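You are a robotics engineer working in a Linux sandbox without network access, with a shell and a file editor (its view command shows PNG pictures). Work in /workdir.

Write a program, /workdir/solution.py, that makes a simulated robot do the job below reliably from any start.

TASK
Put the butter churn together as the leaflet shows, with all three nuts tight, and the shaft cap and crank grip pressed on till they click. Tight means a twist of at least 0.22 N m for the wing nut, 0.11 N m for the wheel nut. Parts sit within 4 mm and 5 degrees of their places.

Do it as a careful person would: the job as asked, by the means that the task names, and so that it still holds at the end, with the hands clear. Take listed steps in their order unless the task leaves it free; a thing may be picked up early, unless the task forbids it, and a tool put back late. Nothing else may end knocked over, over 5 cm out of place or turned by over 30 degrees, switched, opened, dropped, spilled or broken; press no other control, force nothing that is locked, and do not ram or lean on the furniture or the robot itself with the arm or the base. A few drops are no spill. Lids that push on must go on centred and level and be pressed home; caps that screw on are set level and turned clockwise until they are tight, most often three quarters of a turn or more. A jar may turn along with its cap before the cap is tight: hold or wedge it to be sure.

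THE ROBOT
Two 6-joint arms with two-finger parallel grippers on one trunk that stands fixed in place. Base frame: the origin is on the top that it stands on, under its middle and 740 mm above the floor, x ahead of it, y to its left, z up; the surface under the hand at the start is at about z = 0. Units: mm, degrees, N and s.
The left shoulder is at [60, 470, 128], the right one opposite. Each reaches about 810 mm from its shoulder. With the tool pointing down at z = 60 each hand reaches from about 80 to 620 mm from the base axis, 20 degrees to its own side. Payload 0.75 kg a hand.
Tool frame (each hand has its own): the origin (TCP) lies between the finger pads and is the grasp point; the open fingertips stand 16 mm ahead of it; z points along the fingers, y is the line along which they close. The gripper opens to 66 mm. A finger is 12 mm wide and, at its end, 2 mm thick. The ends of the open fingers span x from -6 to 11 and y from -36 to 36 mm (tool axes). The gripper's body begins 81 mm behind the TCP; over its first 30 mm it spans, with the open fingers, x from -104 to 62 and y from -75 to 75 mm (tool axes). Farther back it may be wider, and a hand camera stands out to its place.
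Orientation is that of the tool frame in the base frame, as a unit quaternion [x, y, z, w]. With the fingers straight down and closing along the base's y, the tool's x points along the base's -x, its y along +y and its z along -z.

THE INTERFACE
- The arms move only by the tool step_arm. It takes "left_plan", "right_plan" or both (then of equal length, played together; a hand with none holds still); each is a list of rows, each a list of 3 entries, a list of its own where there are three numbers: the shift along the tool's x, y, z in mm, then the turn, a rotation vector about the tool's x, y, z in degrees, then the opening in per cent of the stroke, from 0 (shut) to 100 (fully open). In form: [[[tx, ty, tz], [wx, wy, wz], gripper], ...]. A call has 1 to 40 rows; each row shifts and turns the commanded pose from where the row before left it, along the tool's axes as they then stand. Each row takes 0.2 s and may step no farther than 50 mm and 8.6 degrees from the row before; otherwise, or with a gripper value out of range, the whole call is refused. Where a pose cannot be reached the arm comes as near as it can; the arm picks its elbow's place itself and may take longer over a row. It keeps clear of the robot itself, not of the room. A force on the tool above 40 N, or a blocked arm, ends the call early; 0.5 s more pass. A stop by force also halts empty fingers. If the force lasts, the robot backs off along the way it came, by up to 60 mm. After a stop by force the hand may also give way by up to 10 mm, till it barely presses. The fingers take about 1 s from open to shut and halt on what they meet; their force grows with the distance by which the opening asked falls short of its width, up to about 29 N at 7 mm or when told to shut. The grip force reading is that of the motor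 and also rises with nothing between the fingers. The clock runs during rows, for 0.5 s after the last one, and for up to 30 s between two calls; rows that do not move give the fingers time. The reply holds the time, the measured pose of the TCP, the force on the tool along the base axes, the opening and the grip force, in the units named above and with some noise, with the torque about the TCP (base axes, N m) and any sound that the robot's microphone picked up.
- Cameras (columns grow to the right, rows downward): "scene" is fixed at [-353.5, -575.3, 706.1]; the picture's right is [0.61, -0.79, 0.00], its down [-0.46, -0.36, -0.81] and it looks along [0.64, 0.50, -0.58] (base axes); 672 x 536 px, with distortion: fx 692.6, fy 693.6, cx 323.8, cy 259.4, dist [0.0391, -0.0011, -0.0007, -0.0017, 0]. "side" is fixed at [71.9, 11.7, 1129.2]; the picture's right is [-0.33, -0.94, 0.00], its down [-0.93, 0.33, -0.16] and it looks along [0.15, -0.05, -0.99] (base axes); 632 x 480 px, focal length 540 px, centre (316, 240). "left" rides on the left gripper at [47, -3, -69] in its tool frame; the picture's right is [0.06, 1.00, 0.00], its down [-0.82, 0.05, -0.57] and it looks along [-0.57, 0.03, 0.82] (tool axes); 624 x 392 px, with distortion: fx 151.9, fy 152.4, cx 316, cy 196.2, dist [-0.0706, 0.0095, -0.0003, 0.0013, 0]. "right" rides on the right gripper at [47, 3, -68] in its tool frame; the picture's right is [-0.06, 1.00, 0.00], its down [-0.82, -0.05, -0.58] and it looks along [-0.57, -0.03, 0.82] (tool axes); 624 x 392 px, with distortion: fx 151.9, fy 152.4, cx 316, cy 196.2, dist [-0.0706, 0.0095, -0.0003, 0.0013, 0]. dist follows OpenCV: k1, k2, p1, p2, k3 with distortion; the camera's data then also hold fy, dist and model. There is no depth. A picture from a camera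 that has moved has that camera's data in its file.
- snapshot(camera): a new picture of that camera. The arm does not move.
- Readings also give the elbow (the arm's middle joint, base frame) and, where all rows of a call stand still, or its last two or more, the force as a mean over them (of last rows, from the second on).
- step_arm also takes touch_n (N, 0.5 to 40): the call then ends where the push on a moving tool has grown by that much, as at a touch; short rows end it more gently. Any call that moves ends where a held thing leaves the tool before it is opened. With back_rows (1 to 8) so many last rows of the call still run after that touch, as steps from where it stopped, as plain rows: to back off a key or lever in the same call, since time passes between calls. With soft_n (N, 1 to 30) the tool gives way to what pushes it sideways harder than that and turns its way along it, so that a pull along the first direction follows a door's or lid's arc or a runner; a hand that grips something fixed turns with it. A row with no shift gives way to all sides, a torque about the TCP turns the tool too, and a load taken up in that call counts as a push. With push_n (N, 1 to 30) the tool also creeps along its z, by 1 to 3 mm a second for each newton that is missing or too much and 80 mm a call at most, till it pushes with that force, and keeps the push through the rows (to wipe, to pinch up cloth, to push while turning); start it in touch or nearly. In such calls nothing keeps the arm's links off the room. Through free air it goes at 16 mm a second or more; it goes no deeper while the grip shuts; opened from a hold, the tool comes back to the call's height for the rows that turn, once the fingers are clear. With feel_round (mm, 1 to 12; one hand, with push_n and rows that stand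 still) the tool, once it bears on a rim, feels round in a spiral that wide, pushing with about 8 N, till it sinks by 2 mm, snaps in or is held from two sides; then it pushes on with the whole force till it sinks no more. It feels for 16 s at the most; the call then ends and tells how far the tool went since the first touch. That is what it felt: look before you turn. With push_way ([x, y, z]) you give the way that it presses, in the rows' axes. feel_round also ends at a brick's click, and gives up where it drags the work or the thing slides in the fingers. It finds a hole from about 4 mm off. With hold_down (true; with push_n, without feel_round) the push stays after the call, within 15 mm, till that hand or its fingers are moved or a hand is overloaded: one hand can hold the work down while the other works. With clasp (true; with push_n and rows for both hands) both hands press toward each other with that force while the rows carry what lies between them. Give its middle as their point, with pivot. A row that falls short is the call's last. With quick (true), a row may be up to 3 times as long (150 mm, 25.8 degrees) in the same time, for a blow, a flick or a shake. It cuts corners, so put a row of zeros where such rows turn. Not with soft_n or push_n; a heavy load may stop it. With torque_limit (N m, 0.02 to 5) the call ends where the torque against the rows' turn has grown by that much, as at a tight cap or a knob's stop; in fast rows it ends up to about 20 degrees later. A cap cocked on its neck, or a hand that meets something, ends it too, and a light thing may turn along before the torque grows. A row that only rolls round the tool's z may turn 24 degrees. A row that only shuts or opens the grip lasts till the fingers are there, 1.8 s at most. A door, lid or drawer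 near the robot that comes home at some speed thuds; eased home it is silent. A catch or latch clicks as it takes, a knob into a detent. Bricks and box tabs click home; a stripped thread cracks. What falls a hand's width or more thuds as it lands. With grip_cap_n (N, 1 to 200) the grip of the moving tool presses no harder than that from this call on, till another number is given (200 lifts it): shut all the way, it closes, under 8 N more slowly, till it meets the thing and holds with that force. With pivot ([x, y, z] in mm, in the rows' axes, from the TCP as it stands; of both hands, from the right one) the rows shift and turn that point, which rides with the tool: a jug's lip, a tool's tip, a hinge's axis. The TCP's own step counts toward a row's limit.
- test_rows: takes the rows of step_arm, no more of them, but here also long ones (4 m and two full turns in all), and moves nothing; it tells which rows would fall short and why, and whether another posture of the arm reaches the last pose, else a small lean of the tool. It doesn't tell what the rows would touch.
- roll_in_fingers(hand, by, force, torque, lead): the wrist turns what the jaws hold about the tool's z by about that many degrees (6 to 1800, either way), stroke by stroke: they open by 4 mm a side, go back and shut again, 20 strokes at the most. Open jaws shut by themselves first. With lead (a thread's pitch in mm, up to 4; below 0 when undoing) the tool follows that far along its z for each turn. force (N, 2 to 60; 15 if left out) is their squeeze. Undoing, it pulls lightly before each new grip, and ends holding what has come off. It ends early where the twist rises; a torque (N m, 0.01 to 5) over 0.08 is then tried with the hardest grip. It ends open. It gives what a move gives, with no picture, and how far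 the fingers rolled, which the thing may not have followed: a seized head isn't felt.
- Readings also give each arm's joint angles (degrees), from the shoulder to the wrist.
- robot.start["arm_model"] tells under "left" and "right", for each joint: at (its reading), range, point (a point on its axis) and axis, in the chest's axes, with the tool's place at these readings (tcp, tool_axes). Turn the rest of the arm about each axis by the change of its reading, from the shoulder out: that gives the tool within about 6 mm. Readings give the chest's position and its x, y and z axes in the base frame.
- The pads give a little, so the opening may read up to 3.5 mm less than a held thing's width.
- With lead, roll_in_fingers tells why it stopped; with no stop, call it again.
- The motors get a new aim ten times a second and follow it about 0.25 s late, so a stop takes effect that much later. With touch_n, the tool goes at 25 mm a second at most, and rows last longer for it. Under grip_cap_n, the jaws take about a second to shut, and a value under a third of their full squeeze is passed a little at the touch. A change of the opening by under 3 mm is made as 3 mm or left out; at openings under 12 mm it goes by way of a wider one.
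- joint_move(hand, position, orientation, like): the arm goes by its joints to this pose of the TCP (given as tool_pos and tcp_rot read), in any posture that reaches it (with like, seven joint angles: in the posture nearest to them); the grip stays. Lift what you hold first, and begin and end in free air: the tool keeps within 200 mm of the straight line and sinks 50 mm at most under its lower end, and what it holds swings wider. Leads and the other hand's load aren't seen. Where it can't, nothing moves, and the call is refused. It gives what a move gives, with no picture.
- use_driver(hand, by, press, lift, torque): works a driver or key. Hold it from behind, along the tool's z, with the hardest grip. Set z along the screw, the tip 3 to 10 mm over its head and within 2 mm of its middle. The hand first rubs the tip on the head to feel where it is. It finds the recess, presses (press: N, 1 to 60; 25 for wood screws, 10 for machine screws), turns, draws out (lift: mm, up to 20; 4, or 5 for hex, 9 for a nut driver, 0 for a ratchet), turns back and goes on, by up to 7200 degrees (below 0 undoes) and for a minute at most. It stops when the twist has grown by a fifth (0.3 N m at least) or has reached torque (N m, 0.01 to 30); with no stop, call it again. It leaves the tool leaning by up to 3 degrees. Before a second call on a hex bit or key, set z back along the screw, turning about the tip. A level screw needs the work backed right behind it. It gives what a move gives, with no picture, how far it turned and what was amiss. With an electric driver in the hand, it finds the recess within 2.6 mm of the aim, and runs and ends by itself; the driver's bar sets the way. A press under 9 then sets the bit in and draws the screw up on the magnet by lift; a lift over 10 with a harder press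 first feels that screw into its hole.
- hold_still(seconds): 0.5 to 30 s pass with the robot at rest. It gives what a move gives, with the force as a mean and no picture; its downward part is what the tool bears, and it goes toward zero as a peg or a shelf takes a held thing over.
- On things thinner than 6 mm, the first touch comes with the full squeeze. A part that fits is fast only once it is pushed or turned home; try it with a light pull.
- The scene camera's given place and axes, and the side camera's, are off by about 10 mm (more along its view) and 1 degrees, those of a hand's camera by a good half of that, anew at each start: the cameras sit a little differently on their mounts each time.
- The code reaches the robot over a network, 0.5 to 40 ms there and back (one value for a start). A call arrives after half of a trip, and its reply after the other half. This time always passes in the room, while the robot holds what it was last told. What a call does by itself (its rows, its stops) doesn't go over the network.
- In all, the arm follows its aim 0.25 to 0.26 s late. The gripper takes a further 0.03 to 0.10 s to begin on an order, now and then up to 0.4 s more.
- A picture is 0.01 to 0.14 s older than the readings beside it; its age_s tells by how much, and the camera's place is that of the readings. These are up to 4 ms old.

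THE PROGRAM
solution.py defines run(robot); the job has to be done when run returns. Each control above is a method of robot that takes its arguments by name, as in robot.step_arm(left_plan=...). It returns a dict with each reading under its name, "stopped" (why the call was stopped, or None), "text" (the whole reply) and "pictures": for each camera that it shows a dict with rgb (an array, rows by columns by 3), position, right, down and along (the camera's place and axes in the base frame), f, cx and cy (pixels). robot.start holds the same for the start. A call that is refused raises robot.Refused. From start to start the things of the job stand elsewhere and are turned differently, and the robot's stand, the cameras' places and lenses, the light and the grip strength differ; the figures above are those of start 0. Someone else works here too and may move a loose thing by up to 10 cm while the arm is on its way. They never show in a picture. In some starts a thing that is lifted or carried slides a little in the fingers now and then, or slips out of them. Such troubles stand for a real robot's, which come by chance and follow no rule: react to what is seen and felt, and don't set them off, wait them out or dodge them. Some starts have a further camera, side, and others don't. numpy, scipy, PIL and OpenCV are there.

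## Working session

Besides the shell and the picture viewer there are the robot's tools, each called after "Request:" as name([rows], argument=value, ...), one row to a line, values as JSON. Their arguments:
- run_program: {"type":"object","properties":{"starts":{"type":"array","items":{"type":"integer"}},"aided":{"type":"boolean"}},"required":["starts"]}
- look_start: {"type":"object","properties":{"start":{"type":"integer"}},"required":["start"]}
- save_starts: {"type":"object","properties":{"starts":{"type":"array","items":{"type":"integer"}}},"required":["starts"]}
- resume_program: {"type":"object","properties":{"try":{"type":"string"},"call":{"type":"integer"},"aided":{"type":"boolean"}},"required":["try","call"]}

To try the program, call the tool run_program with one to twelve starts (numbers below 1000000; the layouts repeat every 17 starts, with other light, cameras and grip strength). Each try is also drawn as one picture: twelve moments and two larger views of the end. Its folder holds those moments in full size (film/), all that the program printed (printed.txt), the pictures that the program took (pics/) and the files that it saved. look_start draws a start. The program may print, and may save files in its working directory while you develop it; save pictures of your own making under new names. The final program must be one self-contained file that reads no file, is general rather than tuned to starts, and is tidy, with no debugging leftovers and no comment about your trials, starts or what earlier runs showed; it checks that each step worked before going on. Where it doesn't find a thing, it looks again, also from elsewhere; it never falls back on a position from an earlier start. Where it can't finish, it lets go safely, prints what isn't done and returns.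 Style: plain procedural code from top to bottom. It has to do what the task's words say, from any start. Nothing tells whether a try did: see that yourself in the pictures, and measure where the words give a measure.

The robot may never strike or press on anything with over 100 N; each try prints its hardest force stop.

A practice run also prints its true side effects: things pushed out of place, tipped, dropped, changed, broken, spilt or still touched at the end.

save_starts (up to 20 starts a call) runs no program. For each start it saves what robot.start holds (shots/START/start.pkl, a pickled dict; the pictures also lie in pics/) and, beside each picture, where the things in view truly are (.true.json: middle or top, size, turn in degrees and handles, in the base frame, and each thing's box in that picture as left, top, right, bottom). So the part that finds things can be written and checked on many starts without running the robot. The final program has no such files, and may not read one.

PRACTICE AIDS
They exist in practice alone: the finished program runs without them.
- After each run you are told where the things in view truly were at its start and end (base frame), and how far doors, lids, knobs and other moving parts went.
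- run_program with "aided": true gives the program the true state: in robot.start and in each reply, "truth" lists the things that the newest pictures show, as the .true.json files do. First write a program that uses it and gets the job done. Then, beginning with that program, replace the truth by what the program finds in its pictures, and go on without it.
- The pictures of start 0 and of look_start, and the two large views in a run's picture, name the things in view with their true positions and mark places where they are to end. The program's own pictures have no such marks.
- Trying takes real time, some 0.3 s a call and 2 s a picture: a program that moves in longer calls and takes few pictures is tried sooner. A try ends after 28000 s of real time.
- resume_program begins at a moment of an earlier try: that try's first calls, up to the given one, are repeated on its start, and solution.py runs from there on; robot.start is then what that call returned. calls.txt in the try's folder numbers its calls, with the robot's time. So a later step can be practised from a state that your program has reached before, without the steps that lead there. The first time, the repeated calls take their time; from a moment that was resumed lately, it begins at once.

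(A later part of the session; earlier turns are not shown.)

View /tmp/m.png

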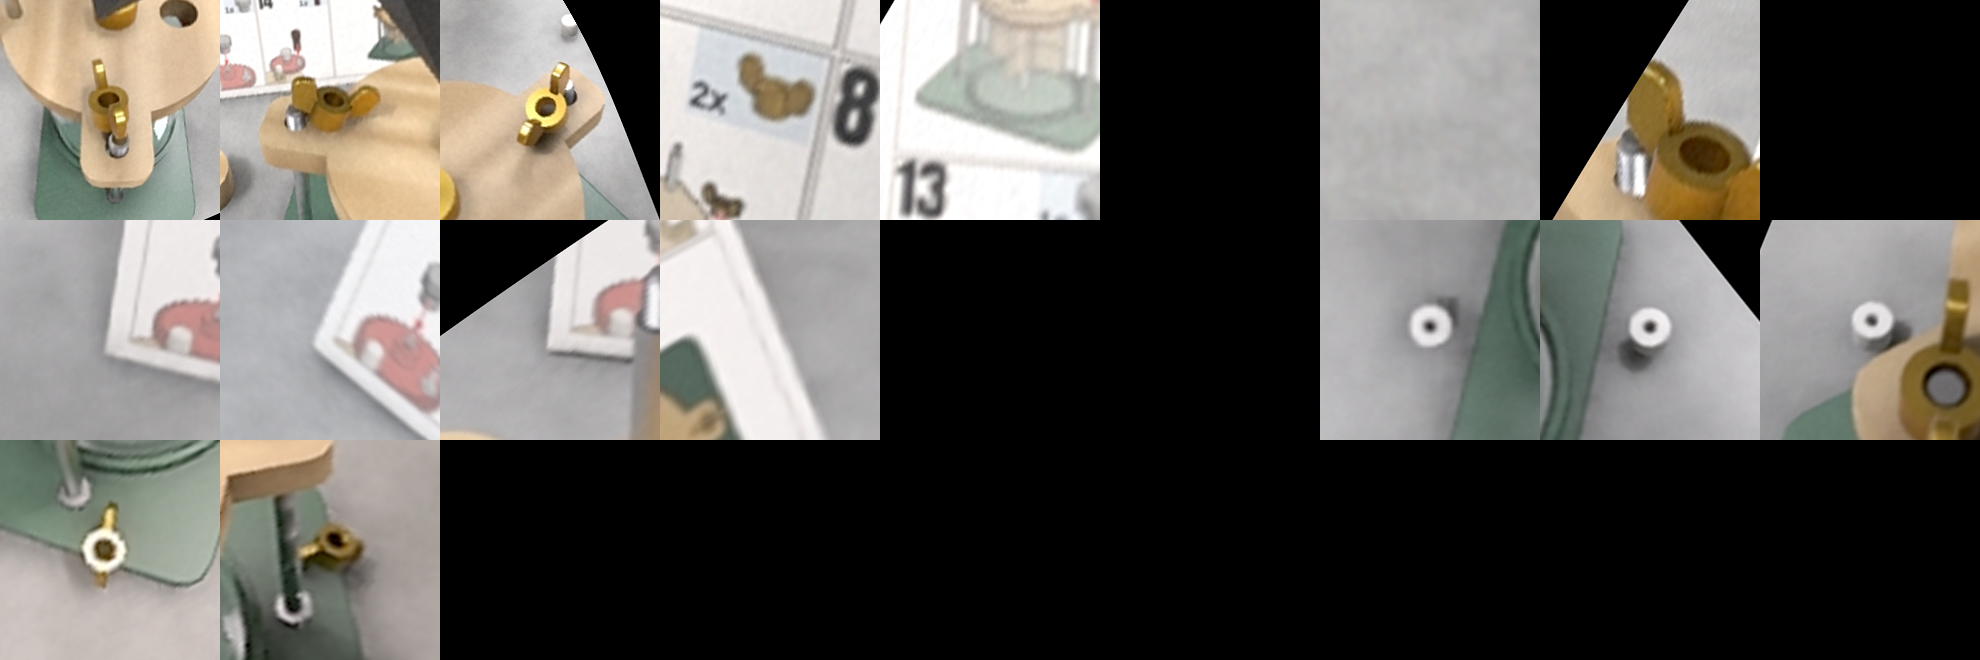

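```bash
cd /workdir; wc src/*; cat src/k_find.py
```

```text
   222   1061   7945 src/a_core.py
   107    723   5552 src/b_calib.py
   319   1972  14544 src/c_motion.py
   173   1145   9991 src/d_shapes.py
   181   1336   9723 src/e_fit.py
   168   1112   7595 src/f_hands.py
   450   3085  21935 src/g_handle.py
   262   1780  12904 src/h_seat.py
   171    995   7213 src/i_screw.py
   114    749   5568 src/j_survey.py
   395   2719  21365 src/k_find.py
   140   1048   7329 src/l_base.py
   226   1404  10862 src/m_steps.py
    27     87    835 src/z_main.py
  2955  19216 143361 total


# ---------------------------------------------------------------- finding the parts

# The range of each part's colour against the table's, in logarithms: lightness, red over green, green over blue.
BRASS = (-1.5, 0.1), (0.1, 0.38), (0.4, 1.5)
COLOURS = {
    "base": ((-0.5, -0.1), (-0.26, -0.13), (0.03, 0.14)),
    "lid": ((-0.35, 0.2), (0.1, 0.25), (0.19, 0.38)),
    "seal": ((-0.6, -0.1), (0.4, 0.9), (0.22, 0.55)),
    "wheel": ((-0.8, -0.1), (0.55, 1.4), (-0.05, 0.16)),
    "jar": ((-0.2, 0.0), (-0.12, -0.04), (-0.01, 0.03)),
    "paddle": ((-1.1, 0.1), (0.1, 0.27), (0.2, 0.45)),
    "cork": ((-0.5, 0.15), (0.14, 0.3), (0.24, 0.44)),
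    "holder": ((-0.5, 0.2), (0.1, 0.25), (0.19, 0.38)),
    "grip": ((-1.3, -0.4), (0.12, 0.4), (0.02, 0.18)),
    "pinion": BRASS,
    "wing nut": BRASS,
    "spacer": ((-1.5, -0.4), (-0.05, 0.04), (-0.06, 0.04)),
    "cap": ((0.14, 0.7), (-0.04, 0.04), (-0.04, 0.04)),
    "wheel nut": ((-0.7, 0.5), (-0.04, 0.04), (-0.05, 0.04)),
}
LOOKALIKES = ("spacer", "cap", "wheel nut"), ("pinion", "wing nut"), ("paddle", "cork")
# How some parts may come to rest aslant: their axes and the height of their origin.
PROPPED = {"wing nut": (rot_x(124), 12.7), "wheel nut": (rot_y(71.5), 7.4), "pinion": (rot_y(135), 16.9)}
BARE_TABLE = (-0.06, 0.06), (-0.02, 0.02), (-0.02, 0.02)
SHADED_TABLE = (-0.3, 0.12), (-0.03, 0.03), (-0.03, 0.03)


def kinds_like(part):
    return next((kinds for kinds in LOOKALIKES if part.name in kinds), ())


def rests(part):
    """The ways in which a part may rest: its axes and the height of its origin."""
    ways = [(np.eye(3), 0)]
    if part.name in ("wing nut", "grip") or part.dropped and part.name in LYING:
        ways.append(LYING[part.name])
    if part.dropped and part.name in PROPPED:
        ways.append(PROPPED[part.name])
    if part.dropped and part.name in ("cork", "pinion", "cap", "wheel nut"):
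        ways.append((rot_x(180), part.shape.height - 10))
    return ways


def ledges(part):
    """The names of the churn's parts on which this one may have come to rest."""
    return [name for name in LEDGES if part.dropped and part.name in LYING and named(name).fitted]


def open_pixels(view, level):
    """The pixels of a view in which neither the hand nor the jar hides what lies at a level."""
    mask, jar = np.zeros(view.rgb.shape[:2], np.uint8), named("jar")
    mask[2:175, 2:-2] = 1
    if jar.found and level < LEDGES["lid"]:
        rims = project(view, moved(jar.shape.balls, jar.p, jar.axes)[:, :3])
        cv2.fillPoly(mask, [cv2.convexHull(rims.astype(np.int32))], 0)
    return mask


def top_view(views, level):
    """A level as seen from above, in colours against the table's own: the median of the five best views of each cell."""
    grid = MAP + np.float32([0, 0, level + 7])
    layers, weights = np.full((5,) + MAP.shape, np.inf, np.float32), np.zeros((5,) + MAP.shape[:2], np.float32)
    for view in views:
        pixels, distance = project(view, grid), norm(grid - view.eye)
        shown = sample(open_pixels(view, level), pixels) * (distance < 1.9 * view.eye[2])
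        tones = np.log(view.rgb.astype(np.float32) + 6) - np.float32(view.table_light + view.table_hue)
        tones = np.where(view.rgb > 244, tones.max(2, keepdims=True), tones)  # a colour that is blown out may be brighter still
        weight = shown * view.eye[2] ** 2 / distance ** 4
        better = weight > weights.min(0)
        cells = (weights.argmin(0)[better], *np.nonzero(better))
        layers[cells], weights[cells] = sample(tones, pixels)[better], weight[better]
    count = (weights > 0).sum(0)
    tones = np.take_along_axis(np.sort(layers, 0), ((count - 1).clip(0) // 2)[None, ..., None], 0)[0]
    tones[count == 0] = -3
    light = tones.mean(2)
    grey = np.float32((abs(tones - light[..., None]).max(2) < 0.04) & (abs(light) < 0.6))
    around = masked_blur(light, grey, 10)
    around = masked_blur(light, grey * (abs(light - around) < 0.1), 16 if level else 8)
    return np.dstack([light - around, tones[..., 0] - tones[..., 1], tones[..., 1] - tones[..., 2]])


def likeness(top, colour, leeway=1):
    """How well each cell of the top view agrees with a range of colours, from 0 to 1."""
    low, high = np.float32(colour).T
    slack = leeway * (np.float32([0.03, 0.006, 0.006]) + 0.12 * np.minimum(abs(low), abs(high)))
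    return np.exp(-0.5 * ((np.maximum(np.maximum(low - top, top - high), 0) / slack) ** 2).sum(2))


def silhouette(shape, p, axes, half):
    """The cells round the origin that a part covers."""
    marks = np.arange(-3 * half - 1, 3 * half + 2) * CELL / 3
    points = np.stack(np.meshgrid(marks, marks, [2.0, 7.0, 12.0], indexing="ij"), -1)
    covered = inside(shape, (points.reshape(-1, 3) - p) @ axes).reshape(points.shape[:3]).any(2)
    return cv2.resize(np.float32(covered), (2 * half + 1,) * 2, interpolation=cv2.INTER_AREA)


def free_cells(but):
    """The cells within reach that no other known thing covers. A dropped part may have pushed a small one aside."""
    free = np.float32(np.min([norm((MAP - arm.shoulder)[..., :2]) for arm in world.arms], 0) < 705)
    feet = [hoop(105, 0, 8, arm.shoulder[:2]) for arm in world.arms] + [hoop(60, 0, 8, (-10, 0))]
    stand = (world.leaflet_balls[:, None, :2] + circle(23)[::8]).reshape(-1, 2)
    known = [part for part in world.parts if part.found and part is not but and not (part.fitted and part.name != "base")
             and not (but.dropped and failures(but) and part.name in LYING and part.name not in kinds_like(but))]
    for balls in feet + [stand] + [footprint(part) for part in known]:
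        outline = cv2.convexHull(np.round(map_pixels(balls)).astype(np.int32))
        cv2.fillPoly(free, [outline], 0)
        cv2.polylines(free, [outline], True, 0, 2 if but.dropped else 5)
    return free


def ledge_cells(level):
    """The cells of a level top of the churn on which nothing stands."""
    solid = [np.any([inside(part.shape, (MAP.reshape(-1, 3) + z * UP - part.p) @ part.axes)
                     for part in world.parts if part.fitted], 0).reshape(MAP.shape[:2]) for z in (level - 2, level + 3)]
    return np.float32(ndimage.binary_dilation(solid[0], iterations=2) & ~ndimage.binary_dilation(solid[1]))


def lies_free(part):
    level = ground(middle(part))
    return sample(ledge_cells(level) if level else free_cells(getattr(part, "stands_for", part)), map_pixels(middle(part))) > 0.5


def failures(part):
    """How often a part has been looked for in vain, up to four times: each time, more things are taken into account."""
    return min(len(part.looked_at) + part.missed, 4)


def candidates(part, axes, z, ledge, top, count):
    """The likeliest poses in the top view of a part that rests in this way on a ledge or the table, each with its score."""
    shape = world.shapes.get(part.name + " from afar", part.shape)
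    p = at_height(-axes[:, 2] * (shape.height - 10) / 2, z)
    half = int(max(shape.radius, 25) / CELL) + 12
    body = silhouette(shape, p, axes, half)
    away = ndimage.distance_transform_edt(body < 0.3) * CELL - {"jar": 14, "paddle": 7}.get(part.name, 0)
    rim = np.float32((away > 3) & (away < 11))
    like = likeness(top, COLOURS[part.name], 1 + failures(part) / 2) * (1 - likeness(top, COLOURS.get(ledge, BARE_TABLE)))
    like *= ledge_cells(LEDGES[ledge]) if ledge else free_cells(part)
    unlike = like if ledge else np.maximum(like, 0.6 * (1 - likeness(top, SHADED_TABLE)))
    period = 360 if abs(axes[2, 2]) < 0.9 else shape.period * (shape.radius > 44 or part.name == "wing nut")
    yaws, scores = np.arange(0, max(period, 1), 6 if shape.radius > 60 else 15), []
    for yaw in yaws:
        turn = cv2.getRotationMatrix2D((half, half), float(yaw), 1)
        within, around = (cv2.warpAffine(k, turn, k.shape) / k.sum() for k in (body, rim))
        scores.append(cv2.filter2D(like, -1, within) - cv2.filter2D(unlike, -1, around))
    score, found = np.max(scores, 0), []
    for spot in part.looked_at:
        score[norm(MAP - at_height(spot, 0)) < 25] *= 0.75
    while len(found) < count and score.max() > 0.05:
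        cell = np.unravel_index(score.argmax(), score.shape)
        turn = rot_z(yaws[np.argmax([s[cell] for s in scores])])
        found.append(Record(name=part.name, shape=shape, p=MAP[cell] + turn @ p + LEDGES.get(ledge, 0) * UP, axes=turn @ axes,
                            score=score[cell] - 0.15 * bool(ledge), stands_for=part))
        score[norm(MAP - MAP[cell]) < max(1.2 * shape.radius, 22)] = -1
    return found


def nearest_views(views, p, count):
    """The views that show a point best."""
    churn = [(part.shape, part.p, part.axes) for part in world.parts if part.fitted]
    shown = [view for view in views for u, v in [project(view, p)]
             if 20 < u < view.rgb.shape[1] - 20 and 15 < v < 170 and not (churn and unseen(view, p[None], churn)[0])]
    return sorted(shown, key=lambda view: norm(view.eye - p))[:count]


def refit_either_way(part, views, spread):
    """Fits a part as it is taken to lie and, where that may be mistaken, also turned about."""
    two_ways = part.name == "lid" or abs(part.axes[2, 2]) < 0.9
    turns = range(0, 360, 30 if part.name == "wheel" else 180 if two_ways else 360)
    guesses = [Record(**{**vars(part), "p": middle(part) + rot_z(turn) @ (part.p - middle(part)),
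                         "axes": rot_z(turn) @ part.axes, "stands_for": part}) for turn in turns]
    supports = [refit(guess, views, spread) for guess in guesses]
    best = int(np.argmax([support * crispness(views, guess) ** 0.5 for guess, support in zip(guesses, supports)]))
    part.p, part.axes = guesses[best].p, guesses[best].axes
    return supports[best]


def find_parts(views, wanted):
    """Finds parts by their colour and outline from above, and proves each by its edges in the views."""
    for part in wanted:
        part.found = False
    if named("shaft").in_holder:
        named("shaft").found = named("holder").found
    top = cache(lambda ledge: top_view(views, LEDGES.get(ledge, 0)))
    for part in wanted:
        count = (3 if part.shape.radius > 50 else 14 if part.name == "wheel nut" else 8) + 2 * failures(part)
        spread = {"jar": 8, "paddle": 9, "holder": 14, "wheel nut": 14}.get(part.name, 4)
        guesses, proven = [guess for ledge in [None] + ledges(part) for rest in rests(part)
                           for guess in candidates(part, *rest, ledge, top(ledge), 3 if ledge else count)], []
        for guess in sorted(guesses, key=lambda guess: -guess.score)[:count * (1 + part.dropped + bool(ledges(part)))]:
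            near = nearest_views(views, middle(guess), 6)
            guess.support = refit_either_way(guess, near, spread)
            merit = (guess.score + (2.5 if len(near) > 1 else 1.7) * guess.support
                     - 0.4 * sum(norm(guess.p - p) < 25 for p in part.looked_at)
                     - part.p.any() * np.clip(norm((guess.p - part.p)[:2]) / 250 - 0.4, 0, 0.8))
            note('guess', part.name, guess.p, '%.2f %.2f' % (guess.score, guess.support), len(near))
            if guess.support > (0.36 if part.name in ("holder", "cork") or ground(middle(guess)) else 0.2) and lies_free(guess):
                proven.append((merit, len(proven), guess))
                if merit > (1.8 if part.shape.radius > 20 else 2.3):
                    break
        part.missed += not proven
        if proven:
            guess = max(proven)[2]
            part.p, part.axes, part.support, part.found = guess.p, guess.axes, guess.support, True
        if proven and part.name == "jar":
            top.cache_clear()
        if proven and part.name == "holder" and named("shaft").in_holder:
            named("shaft").p, named("shaft").found = part.p + 4 * UP, True


def search(wanted):
    """Looks for parts again: first round the place where they were, then all over the table from new places."""
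    for turn, count in ((0, 6), (5, 32), (-5, 32))[len(wanted) > 1 or len(wanted[0].looked_at) % 3 == 2:]:
        poses = [(arm, (out + turn, radius, z, yaw + 5 * turn, pitch, roll))
                 for arm in world.arms for out, radius, z, yaw, pitch, roll in MAIN_POSES + BACK_POSES]
        nearness = [min(norm((survey_pose(arm, *pose)[0] - part.p)[:2]) for part in wanted) for arm, pose in poses]
        poses = [poses[n] for n in sorted(np.argsort(nearness)[:count])]
        views = []
        for arm in world.arms:
            if any(owner is arm for owner, _ in poses):
                make_way(arm)
                views += survey_views(arm, [pose for owner, pose in poses if owner is arm], 20)
            if arm is world.worker and any(map(ledges, wanted)):
                make_way(arm)
                for view in look_round(arm, named("base").p + 80 * UP, 210, (58, 72), (-100, -35, 35, 100)):
                    find_table(view)
                    views.append(view)
        find_parts(views, wanted)
        wanted = [part for part in wanted if not part.found]
        if not wanted:
            return
    raise Missing("the %s is not to be found" % wanted[0].name)


def survey():
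    """Finds the leaflet's stand, calibrates both arms and finds all parts."""
    for arm in world.arms:
        arm.errors = np.zeros(17)
        reset_aim(arm)
        rise(arm)
    for arm in world.arms:
        go_high(arm, *survey_pose(arm, 0, 250, HIGH))
    tracks = [track for arm in world.arms for track in leaflet_tracks(arm)]
    find_leaflet(tracks, 25)
    views = []
    for arm in world.arms:
        views += survey_views(arm, MAIN_POSES, 20) + survey_views(arm, BACK_POSES, 30)
        park(arm)
    gap = calibrate(views, ((16, 1), (10, 2), (4, 4)))
    note('calibrated', len(views), gap)
    if gap > 3:
        raise Trouble("the arms cannot be calibrated")
    for track in tracks:
        for view, _ in track:
            place_camera(view)
    find_leaflet(tracks, 7)
    wanted = [part for part in world.parts if part.name in COLOURS]
    find_parts(views, wanted)
    if not all(part.found for part in wanted):
        search([part for part in wanted if not part.found])
    for part in wanted:
        if not is_seen(part, part.support - 0.05):
            examine(part)
    corners = [part.p for part in world.parts] + [arm.shoulder for arm in world.arms]
    world.table = cv2.convexHull(np.float32(corners)[:, :2].copy())


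def stands_in_holder(shaft):
    """Fits the holder to pictures from close by, and the shaft in it; tells whether the shaft is there."""
    holder = named("holder")
    for _ in range(3):
        shaft.p, shaft.axes, shaft.found, shaft.in_holder = holder.p + 4 * UP, rot_z(bearing(shaft.axes[:, 0])), True, True
        arm = nearest_arm(holder.p)
        make_way(arm)
        views = look_round(arm, holder.p + 100 * UP, 145, (30, 45), (-40, 40))
        if is_seen(holder, refit(holder, views, 3)):
            shaft.p, shaft.axes, support = fit(views, shaft.shape, holder.p + 4 * UP, shaft.axes, [1, 1, 0, 1, 1, 30])
            note('examine shaft', len(views), shaft.p, '%.2f' % support, seen('shaft'))
            shaft.found = shaft.in_holder = is_seen(shaft, support)
            return shaft.found
        holder.looked_at.append(holder.p)
        search([holder])
    raise Trouble("the shaft's holder cannot be made out")


def lookalikes(part):
    """The loose parts that may have been mistaken for this one, as long as no hand has held it."""
    return [other for other in world.parts if other.name in kinds_like(part) and not hasattr(part, "grasp")
            and other is not part and not other.fitted and other.p[2] < 15]


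def open_sides(arm, part):
    """The sides from which to look at a loose part: the arm's own, or the one away from the churn if it lies by its foot."""
    out = middle(part) - named("base").p
    if named("jar").fitted and norm(out[:2]) < 130 and out[2] < 60:
        return wrap(bearing(out) - bearing(arm.shoulder - part.p) + np.array([-80, -30, 30, 80]))
    return -35, 35


def is_genuine(part, views, support):
    """Tells whether what a search has turned up is the part and no other thing. One that fell may have moved its neighbours."""
    if not (part.dropped and part.name in LYING):
        return lies_free(part)
    others, part.found = [other for other in neighbours(part, 50) if other.name in LYING and not other.fitted], False
    for other in others:
        other.dropped = True
        other.found = is_seen(other, fit_closely(other, views) - 0.1)
    part.found = (is_seen(part, support - 0.1) and lies_free(part)
                  and not any(other.found and norm(middle(other) - middle(part)) < 15 for other in others))
    return part.found


def examine(part):
    """Fits a loose part to pictures from close by; searches for it where it is gone."""
    where = part.p
    if part.name == "shaft" and (part.in_holder or not part.found):
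        if stands_in_holder(part):
            return
        part.p, part.dropped = where, True
        raise Missing("the shaft is not in its holder")
    if part.name in LYING and part.fumbles > 2:  # something else may have been taken for it
        part.found, part.fumbles = False, 0
        part.looked_at.append(part.p)
    for _ in range(3):
        searched = not part.found
        if searched:
            search([part] + (lookalikes(part) if len(part.looked_at) + world.setbacks > 1 and part.looked_at else []))
        arm = nearest_arm(part.p)
        make_way(arm)
        views = look_round(arm, middle(part), 92 + 0.8 * part.shape.radius + 0.6 * part.shape.height, (55, 68, 42),
                           open_sides(arm, part))
        support = fit_closely(part, views)
        if not (is_seen(part, support - 0.1) or part.dropped):
            part.dropped = True
            support = fit_closely(part, views)
        note('examine', part.name, len(views), part.p, part.axes[:, 2], bearing(part.axes[:, 0]), '%.2f' % support, seen(part.name))
        if is_seen(part, support) and (not searched or is_genuine(part, views, support)):
            if part.name == "pinion" and upright(part):
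                find_square(part, views + look_round(arm, part.p + 16 * UP, 78, (70, 60), (-45, 45)))
            return
        part.looked_at.append(part.p)
        part.found, part.p = False, where
    raise Trouble("the %s cannot be made out" % part.name)


def fit_closely(part, views):
    """Fits a resting part by its plain shape, in each way that it may have come to rest, then by its teeth if it has any."""
    exact = world.shapes[part.name]
    plain = exact if part.dropped and part.name == "pinion" else world.shapes.get(part.name + " from afar", exact)
    guesses = [Record(**{**vars(part), "shape": plain, "stands_for": part})]
    for axes, z in rests(part) if part.dropped else ():
        for yaw in (0, 45, 90, 135) if abs(axes[2, 2]) < 0.9 else (bearing(part.axes[:, 0]),):
            p = at_height(middle(part) - rot_z(yaw) @ axes[:, 2] * (plain.height - 10) / 2, z + ground(middle(part)))
            guesses.append(Record(**{**vars(guesses[0]), "p": p, "axes": rot_z(yaw) @ axes}))
    supports = [refit_either_way(guess, views, 6 if part.dropped else 3.5) for guess in guesses]
    best, support = guesses[int(np.argmax(supports + 0.03 * np.array([upright(guess) for guess in guesses])))], max(supports)
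    part.p, part.axes, part.shape = best.p, best.axes, exact if upright(best) else plain
    if part.shape is not plain:
        spread = [2.5, 2.5, 0, 0, 0, 4] if part.name == "wheel" else [1, 1, 0, 0, 0, 15]
        part.p, part.axes, fine = fit(views, part.shape, part.p, part.axes, spread, neighbours(part))
        support = max(support, fine)
    if part.name == "wheel":
        find_pin(part, views)
    note('closely', np.array(supports), support)
    return support


def find_pin(wheel, views):
    """Turns the wheel's model on by whole teeth till its crank pin agrees with the views, if they show the pin."""
    pin, turns = world.shapes["crank pin"], [rot_z(11.25 * k) @ wheel.axes for k in range(-16, 16)]
    supports = [fit(views, pin, wheel.p, axes, [0.6, 0.6, 0, 0, 0, 0.7], neighbours(wheel), search=False)[2] for axes in turns]
    second, best = np.sort(supports)[-2:]
    note('pin', np.argmax(supports) - 16, np.sort(supports)[-3:])
    if best > max(0.12, 1.3 * second):
        wheel.axes = turns[int(np.argmax(supports))]


def follow_wheel(views):
    """Brings the turn of the wheel on its axle up to date."""
    wheel = named("wheel")
    p, axes, _ = fit(views, wheel.shape, wheel.p, wheel.axes, [1, 1, 0, 0, 0, 5], neighbours(wheel))
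    shown = Record(p=p, axes=axes, stands_for=wheel)
    find_pin(shown, views)
    wheel.axes = shown.axes
    note('wheel', bearing(wheel.axes[:, 0]), seen('wheel'))


def find_square(pinion, views):
    """Turns the pinion's model on by whole teeth till its square hole agrees with the views."""
    pinion.p, pinion.axes, _ = fit(views, pinion.shape, pinion.p, pinion.axes, [0.7, 0.7, 0.5, 0, 0, 4], neighbours(pinion))
    hole, turns = world.shapes["pinion's hole"], [rot_z(36 * k) @ pinion.axes for k in range(5)]
    supports = [fit(views, hole, pinion.p, axes, [0.2, 0.2, 0.2, 0, 0, 0.3], search=False)[2] for axes in turns]
    pinion.axes = turns[int(np.argmax(supports))]
    note('square', len(views), np.array(supports), bearing(pinion.axes[:, 0]), seen('pinion'))
```

```bash
cd /workdir; cat src/j_survey.py; cat dev/t110.py; cat dev/t107.py | head -60
```

```text
# ---------------------------------------------------------------- the first look round

HIGH = 350
# Poses of the hand: bearing and distance from the shoulder, height, yaw, pitch and roll.
MAIN_POSES = ((0, 280, 230, 60, 0, 0), (0, 480, 230, 0, 20, 0), (-15, 400, 260, -90, 0, 15),
              (-20, 520, 225, 40, 25, 0), (-30, 300, 225, -40, -12, 0), (-40, 450, 240, 90, 0, -15),
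              (-45, 540, 225, -20, 15, 10), (-55, 330, 260, 20, 10, 18), (-62, 500, 225, -80, 5, 0),
              (-70, 540, 230, 60, 12, -12), (-80, 380, 225, 110, 0, 0), (-90, 280, 240, -30, 15, -15))
BACK_POSES = ((-105, 360, 230, 20, 15, 0), (-120, 420, 230, -40, 20, 0), (-130, 300, 240, 30, 10, 0),
              (-150, 300, 230, 70, 15, 0))
LEAFLET_POSES = ((-62, 400, HIGH, 50, 10), (-33, 390, HIGH, -3, 32))
LEAFLET_LEAN, LEAFLET_WIDTH, LEAFLET_HEIGHT = 0.5, 430, 280


def survey_pose(arm, out, radius, z, yaw=0, pitch=0, roll=0):
    """A pose given for the left arm, by its bearing and distance from the shoulder; mirrored for the right one."""
    side = np.sign(arm.shoulder[1])
    axes = rot_z(side * out) @ rot_y(-pitch) @ rot_x(side * roll) @ facing(side * yaw)
    return at_height(arm.shoulder + polar(radius, side * out), z), axes


def rise(arm):
    """Lifts the hand straight up over everything, leaning it outward where the reach ends."""
    path, out = [], bearing(arm.p - arm.shoulder)
    for z in np.linspace(arm.p[2], max(HIGH, arm.p[2]), 8)[1:]:
        for pitch in range(0, 60, 2):
            axes = rot_z(out) @ rot_y(-pitch) @ rot_z(-out) @ arm.axes
            if within_reach(arm, at_height(arm.p, z), axes, 590):
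                path.append(joints_for(arm, at_height(arm.p, z), axes))
                break
    follow(arm, path)


def go_high(arm, p, axes):
    goal = joints_for(arm, p, axes)
    path = np.linspace(arm.q, goal, int(abs(goal - arm.q).max() / 10) + 2)[1:]
    if follow(arm, [(raised(arm, q, HIGH) or [q])[-1] for q in path], 45):
        raise Trouble(world.reply["stopped"])


def track_corners(first, second):
    """Rays to the corners that two pictures from nearly the same place share."""
    one, two = (cv2.cvtColor(view.rgb, cv2.COLOR_RGB2GRAY) for view in (first, second))
    corners = cv2.goodFeaturesToTrack(one, 900, 0.01, 4)
    there, found, _ = cv2.calcOpticalFlowPyrLK(one, two, corners, None, winSize=(13, 13), maxLevel=3)
    back = cv2.calcOpticalFlowPyrLK(two, one, there, None, winSize=(13, 13), maxLevel=3)[0]
    good = (found[:, 0] > 0) & (norm(back - corners)[:, 0] < 0.7)
    return (first, camera_rays(first, corners[good])), (second, camera_rays(second, there[good]))


def leaflet_tracks(arm):
    """Corners seen in pairs of pictures from high up."""
    tracks = []
    for out, *rest in LEAFLET_POSES:
        pair = []
        for step in (0, 4.5):
            go_high(arm, *survey_pose(arm, out + step, *rest))
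            pair.append(look(arm))
        tracks.append(track_corners(*pair))
    go_high(arm, *survey_pose(arm, 0, 250, HIGH))
    return tracks


def triangulate(one, two):
    (first, a), (second, b) = one, two
    a, b = a @ first.frame.T, b @ second.frame.T
    across = np.cross(a, b)
    size = np.maximum(norm(across), 1e-6)
    depth = (np.cross(second.eye - first.eye, b) * across).sum(1) / size ** 2
    good = (depth > 60) & (abs(across @ (second.eye - first.eye)) / size < 0.01 * depth)
    return (first.eye + a * depth[:, None])[good]


def find_leaflet(tracks, slack):
    """Finds the leaning sheet among the corners that stand above the table, and marks it and its stand as obstacles."""
    points = np.vstack([triangulate(*track) for track in tracks])
    points = points[(points[:, 2] > 40) & (points[:, 2] < LEAFLET_HEIGHT + slack) & (norm(points[:, :2] - [300, 0]) < 600)]
    best = np.zeros(0, int), 0, 0
    for yaw in range(-100, 101):
        offsets = points @ polar(1, yaw, -LEAFLET_LEAN)
        counts = (abs(offsets - offsets[:, None]) < slack).sum(1)
        if len(points) and counts.max() > len(best[0]):
            near = np.flatnonzero(abs(offsets - offsets[counts.argmax()]) < slack)
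            best = near, yaw, np.median(offsets[near])
    near, yaw, offset = best
    if len(near) < 40:
        raise Trouble("the leaflet's stand is not found")
    along = points[near] @ polar(1, yaw + 90)
    middle = np.percentile(along[abs(along - np.median(along)) < LEAFLET_WIDTH * 0.8], [1.5, 98.5]).mean()
    side = LEAFLET_WIDTH / 2 - 10
    balls = [rod((22 + LEAFLET_LEAN * z, -side, z), (22 + LEAFLET_LEAN * z, side, z), 20, 28)
             for z in range(0, LEAFLET_HEIGHT, 25)]
    balls += [rod((150, y, 0), (150, y, 250), 20, 40) for y in (-150, 150)]
    balls += [rod((x, -side, -10), (x, side, -10), 20, 50) for x in (70, 120, 170)]
    world.leaflet_balls = moved(np.vstack(balls), rot_z(yaw) @ [offset, middle, 0], rot_z(yaw)) + [0, 0, 0, 2 * slack - 12]
    note('leaflet', len(points), len(near), yaw, offset, middle)


def survey_views(arm, poses, margin):
    """Pictures from these poses, or from as much above them as the obstacles ask for."""
    views = []
    for pose in poses:
        low = joints_for(arm, *survey_pose(arm, *pose))
        for q in [low] + raised(arm, low, HIGH):
            path = (within_reach(arm, *true_pose(arm, q), 599) and clearance(arm, q, obstacles(arm)) > margin
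                    and route(arm, arm.q, q, margin))
            if path:
                go(arm, path)
                views.append(look(arm))
                find_table(views[-1])
                break
    return views
exec(open('/workdir/dev/off.py').read())
import re
CASES=[('058_start177','s8','wing nut',0,652,'(-88,33) up'),('058_start175','s12','pinion',0,984,'(83,47) up'),('058_start174','s9','wing nut',1,843,'(-90,-21) t157'),('058_start166','s9','wing nut',1,713,'(-58,3) t16 lid'),
('058_start169','s8','wing nut',0,771,'(87,-33)'),('058_start169','s9','wing nut',1,1063,'(-71,-27)'),('058_start165','s9','wing nut',1,1160,'(54,8) t9 lid'),('058_start165','s8','wing nut',0,708,'table 346,-201'),
('058_start173','s13','cap',0,1467,'table 310,175'),('058_start167','s17','grip',0,1532,'on wheel (-17,-69)'),('058_start175','s9','wing nut',1,664,'(18,-50) lid'),('058_start168','s17','grip',0,1460,'table 193,-8')]
for run,step,name,slot,after,true in CASES[int(sys.argv[1])::2]:
    d=loadrun(run); F=[e for e in d['log'] if e['tag']=='find']
    cs=[e['call'] for e in F if e['call']>after]
    if not cs: print(run,'no views'); continue
    c=min(cs); V=[unpack(d,e['view']) for e in F if e['call']==c]
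    for v in V: find_table(v)
    cp(run,step)
    for v in V: v.arm=armof(v.arm.name)
    part=named(name,slot); part.dropped=True; part.found=False; part.p=at_height(seat_of(part).p,200)
    G=[]; note=lambda *a:G.append(a); t=time.time(); find_parts(V,[part])
    print(run,name,true,len(V),'->',part.found,part.p,part.axes[:,2],'rel',(middle(part)-named('base').p)@named('base').axes,'%.1fs'%(time.time()-t))
    print('      ',[(tuple(a[2].round().astype(int).tolist()),a[3],a[4]) for a in G if a[0]=='guess'][:5],flush=True)
import re,glob,numpy as np,collections
T=collections.defaultdict(list); F=collections.defaultdict(list)
for f in sorted(glob.glob('/workdir/runs/05[0-9]_*/notes.txt')):
    for l in open(f):
        m=re.match(r'\d+\|\d+ examine ([a-z ]+) (\d) \[(.*?)\] \[(.*?)\] \S+ (\S+) <(.*)>',l)
        if not m or m[1] in('shaft','base') or m[2]=='0': continue
        p=np.array(m[3].split(),float); ax=np.array(m[4].split(),float); s=float(m[5])
        if p[2]>25 or 'old' in m[6] or 'no truth' in m[6]:
            if 'old' in m[6] and p[2]<25: F[m[1]].append((s,f[14:26]))
            continue
        ts=re.findall(r'at\((-?\d+),(-?\d+)\) z\S+ y\S+ t(\d+)',m[6])
        c=p+ax*{'grip':24,'wing nut':10}.get(m[1],8)
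        near=[t for t in ts if np.hypot(float(t[0])-c[0],float(t[1])-c[1])<22]
        if near: T[m[1],'up' if near[0][2] in '012' else 'lie'].append((s,f[14:26]))
        elif not ('rel' in m[6] and 9<p[2]): F[m[1]].append((s,f[14:26]))
for k in sorted(T):
    s=sorted(T[k]); print(k,len(s),np.round(np.percentile([a for a,_ in s],[5,25,50]),2),[(a,b[2:3]+b[9:]) for a,b in s[:4]])
for k in sorted(F): print('PHANTOM',k,len(F[k]),[(a,b[2:3]+b[9:]) for a,b in sorted(set(F[k]))[::-1][:14]])
```

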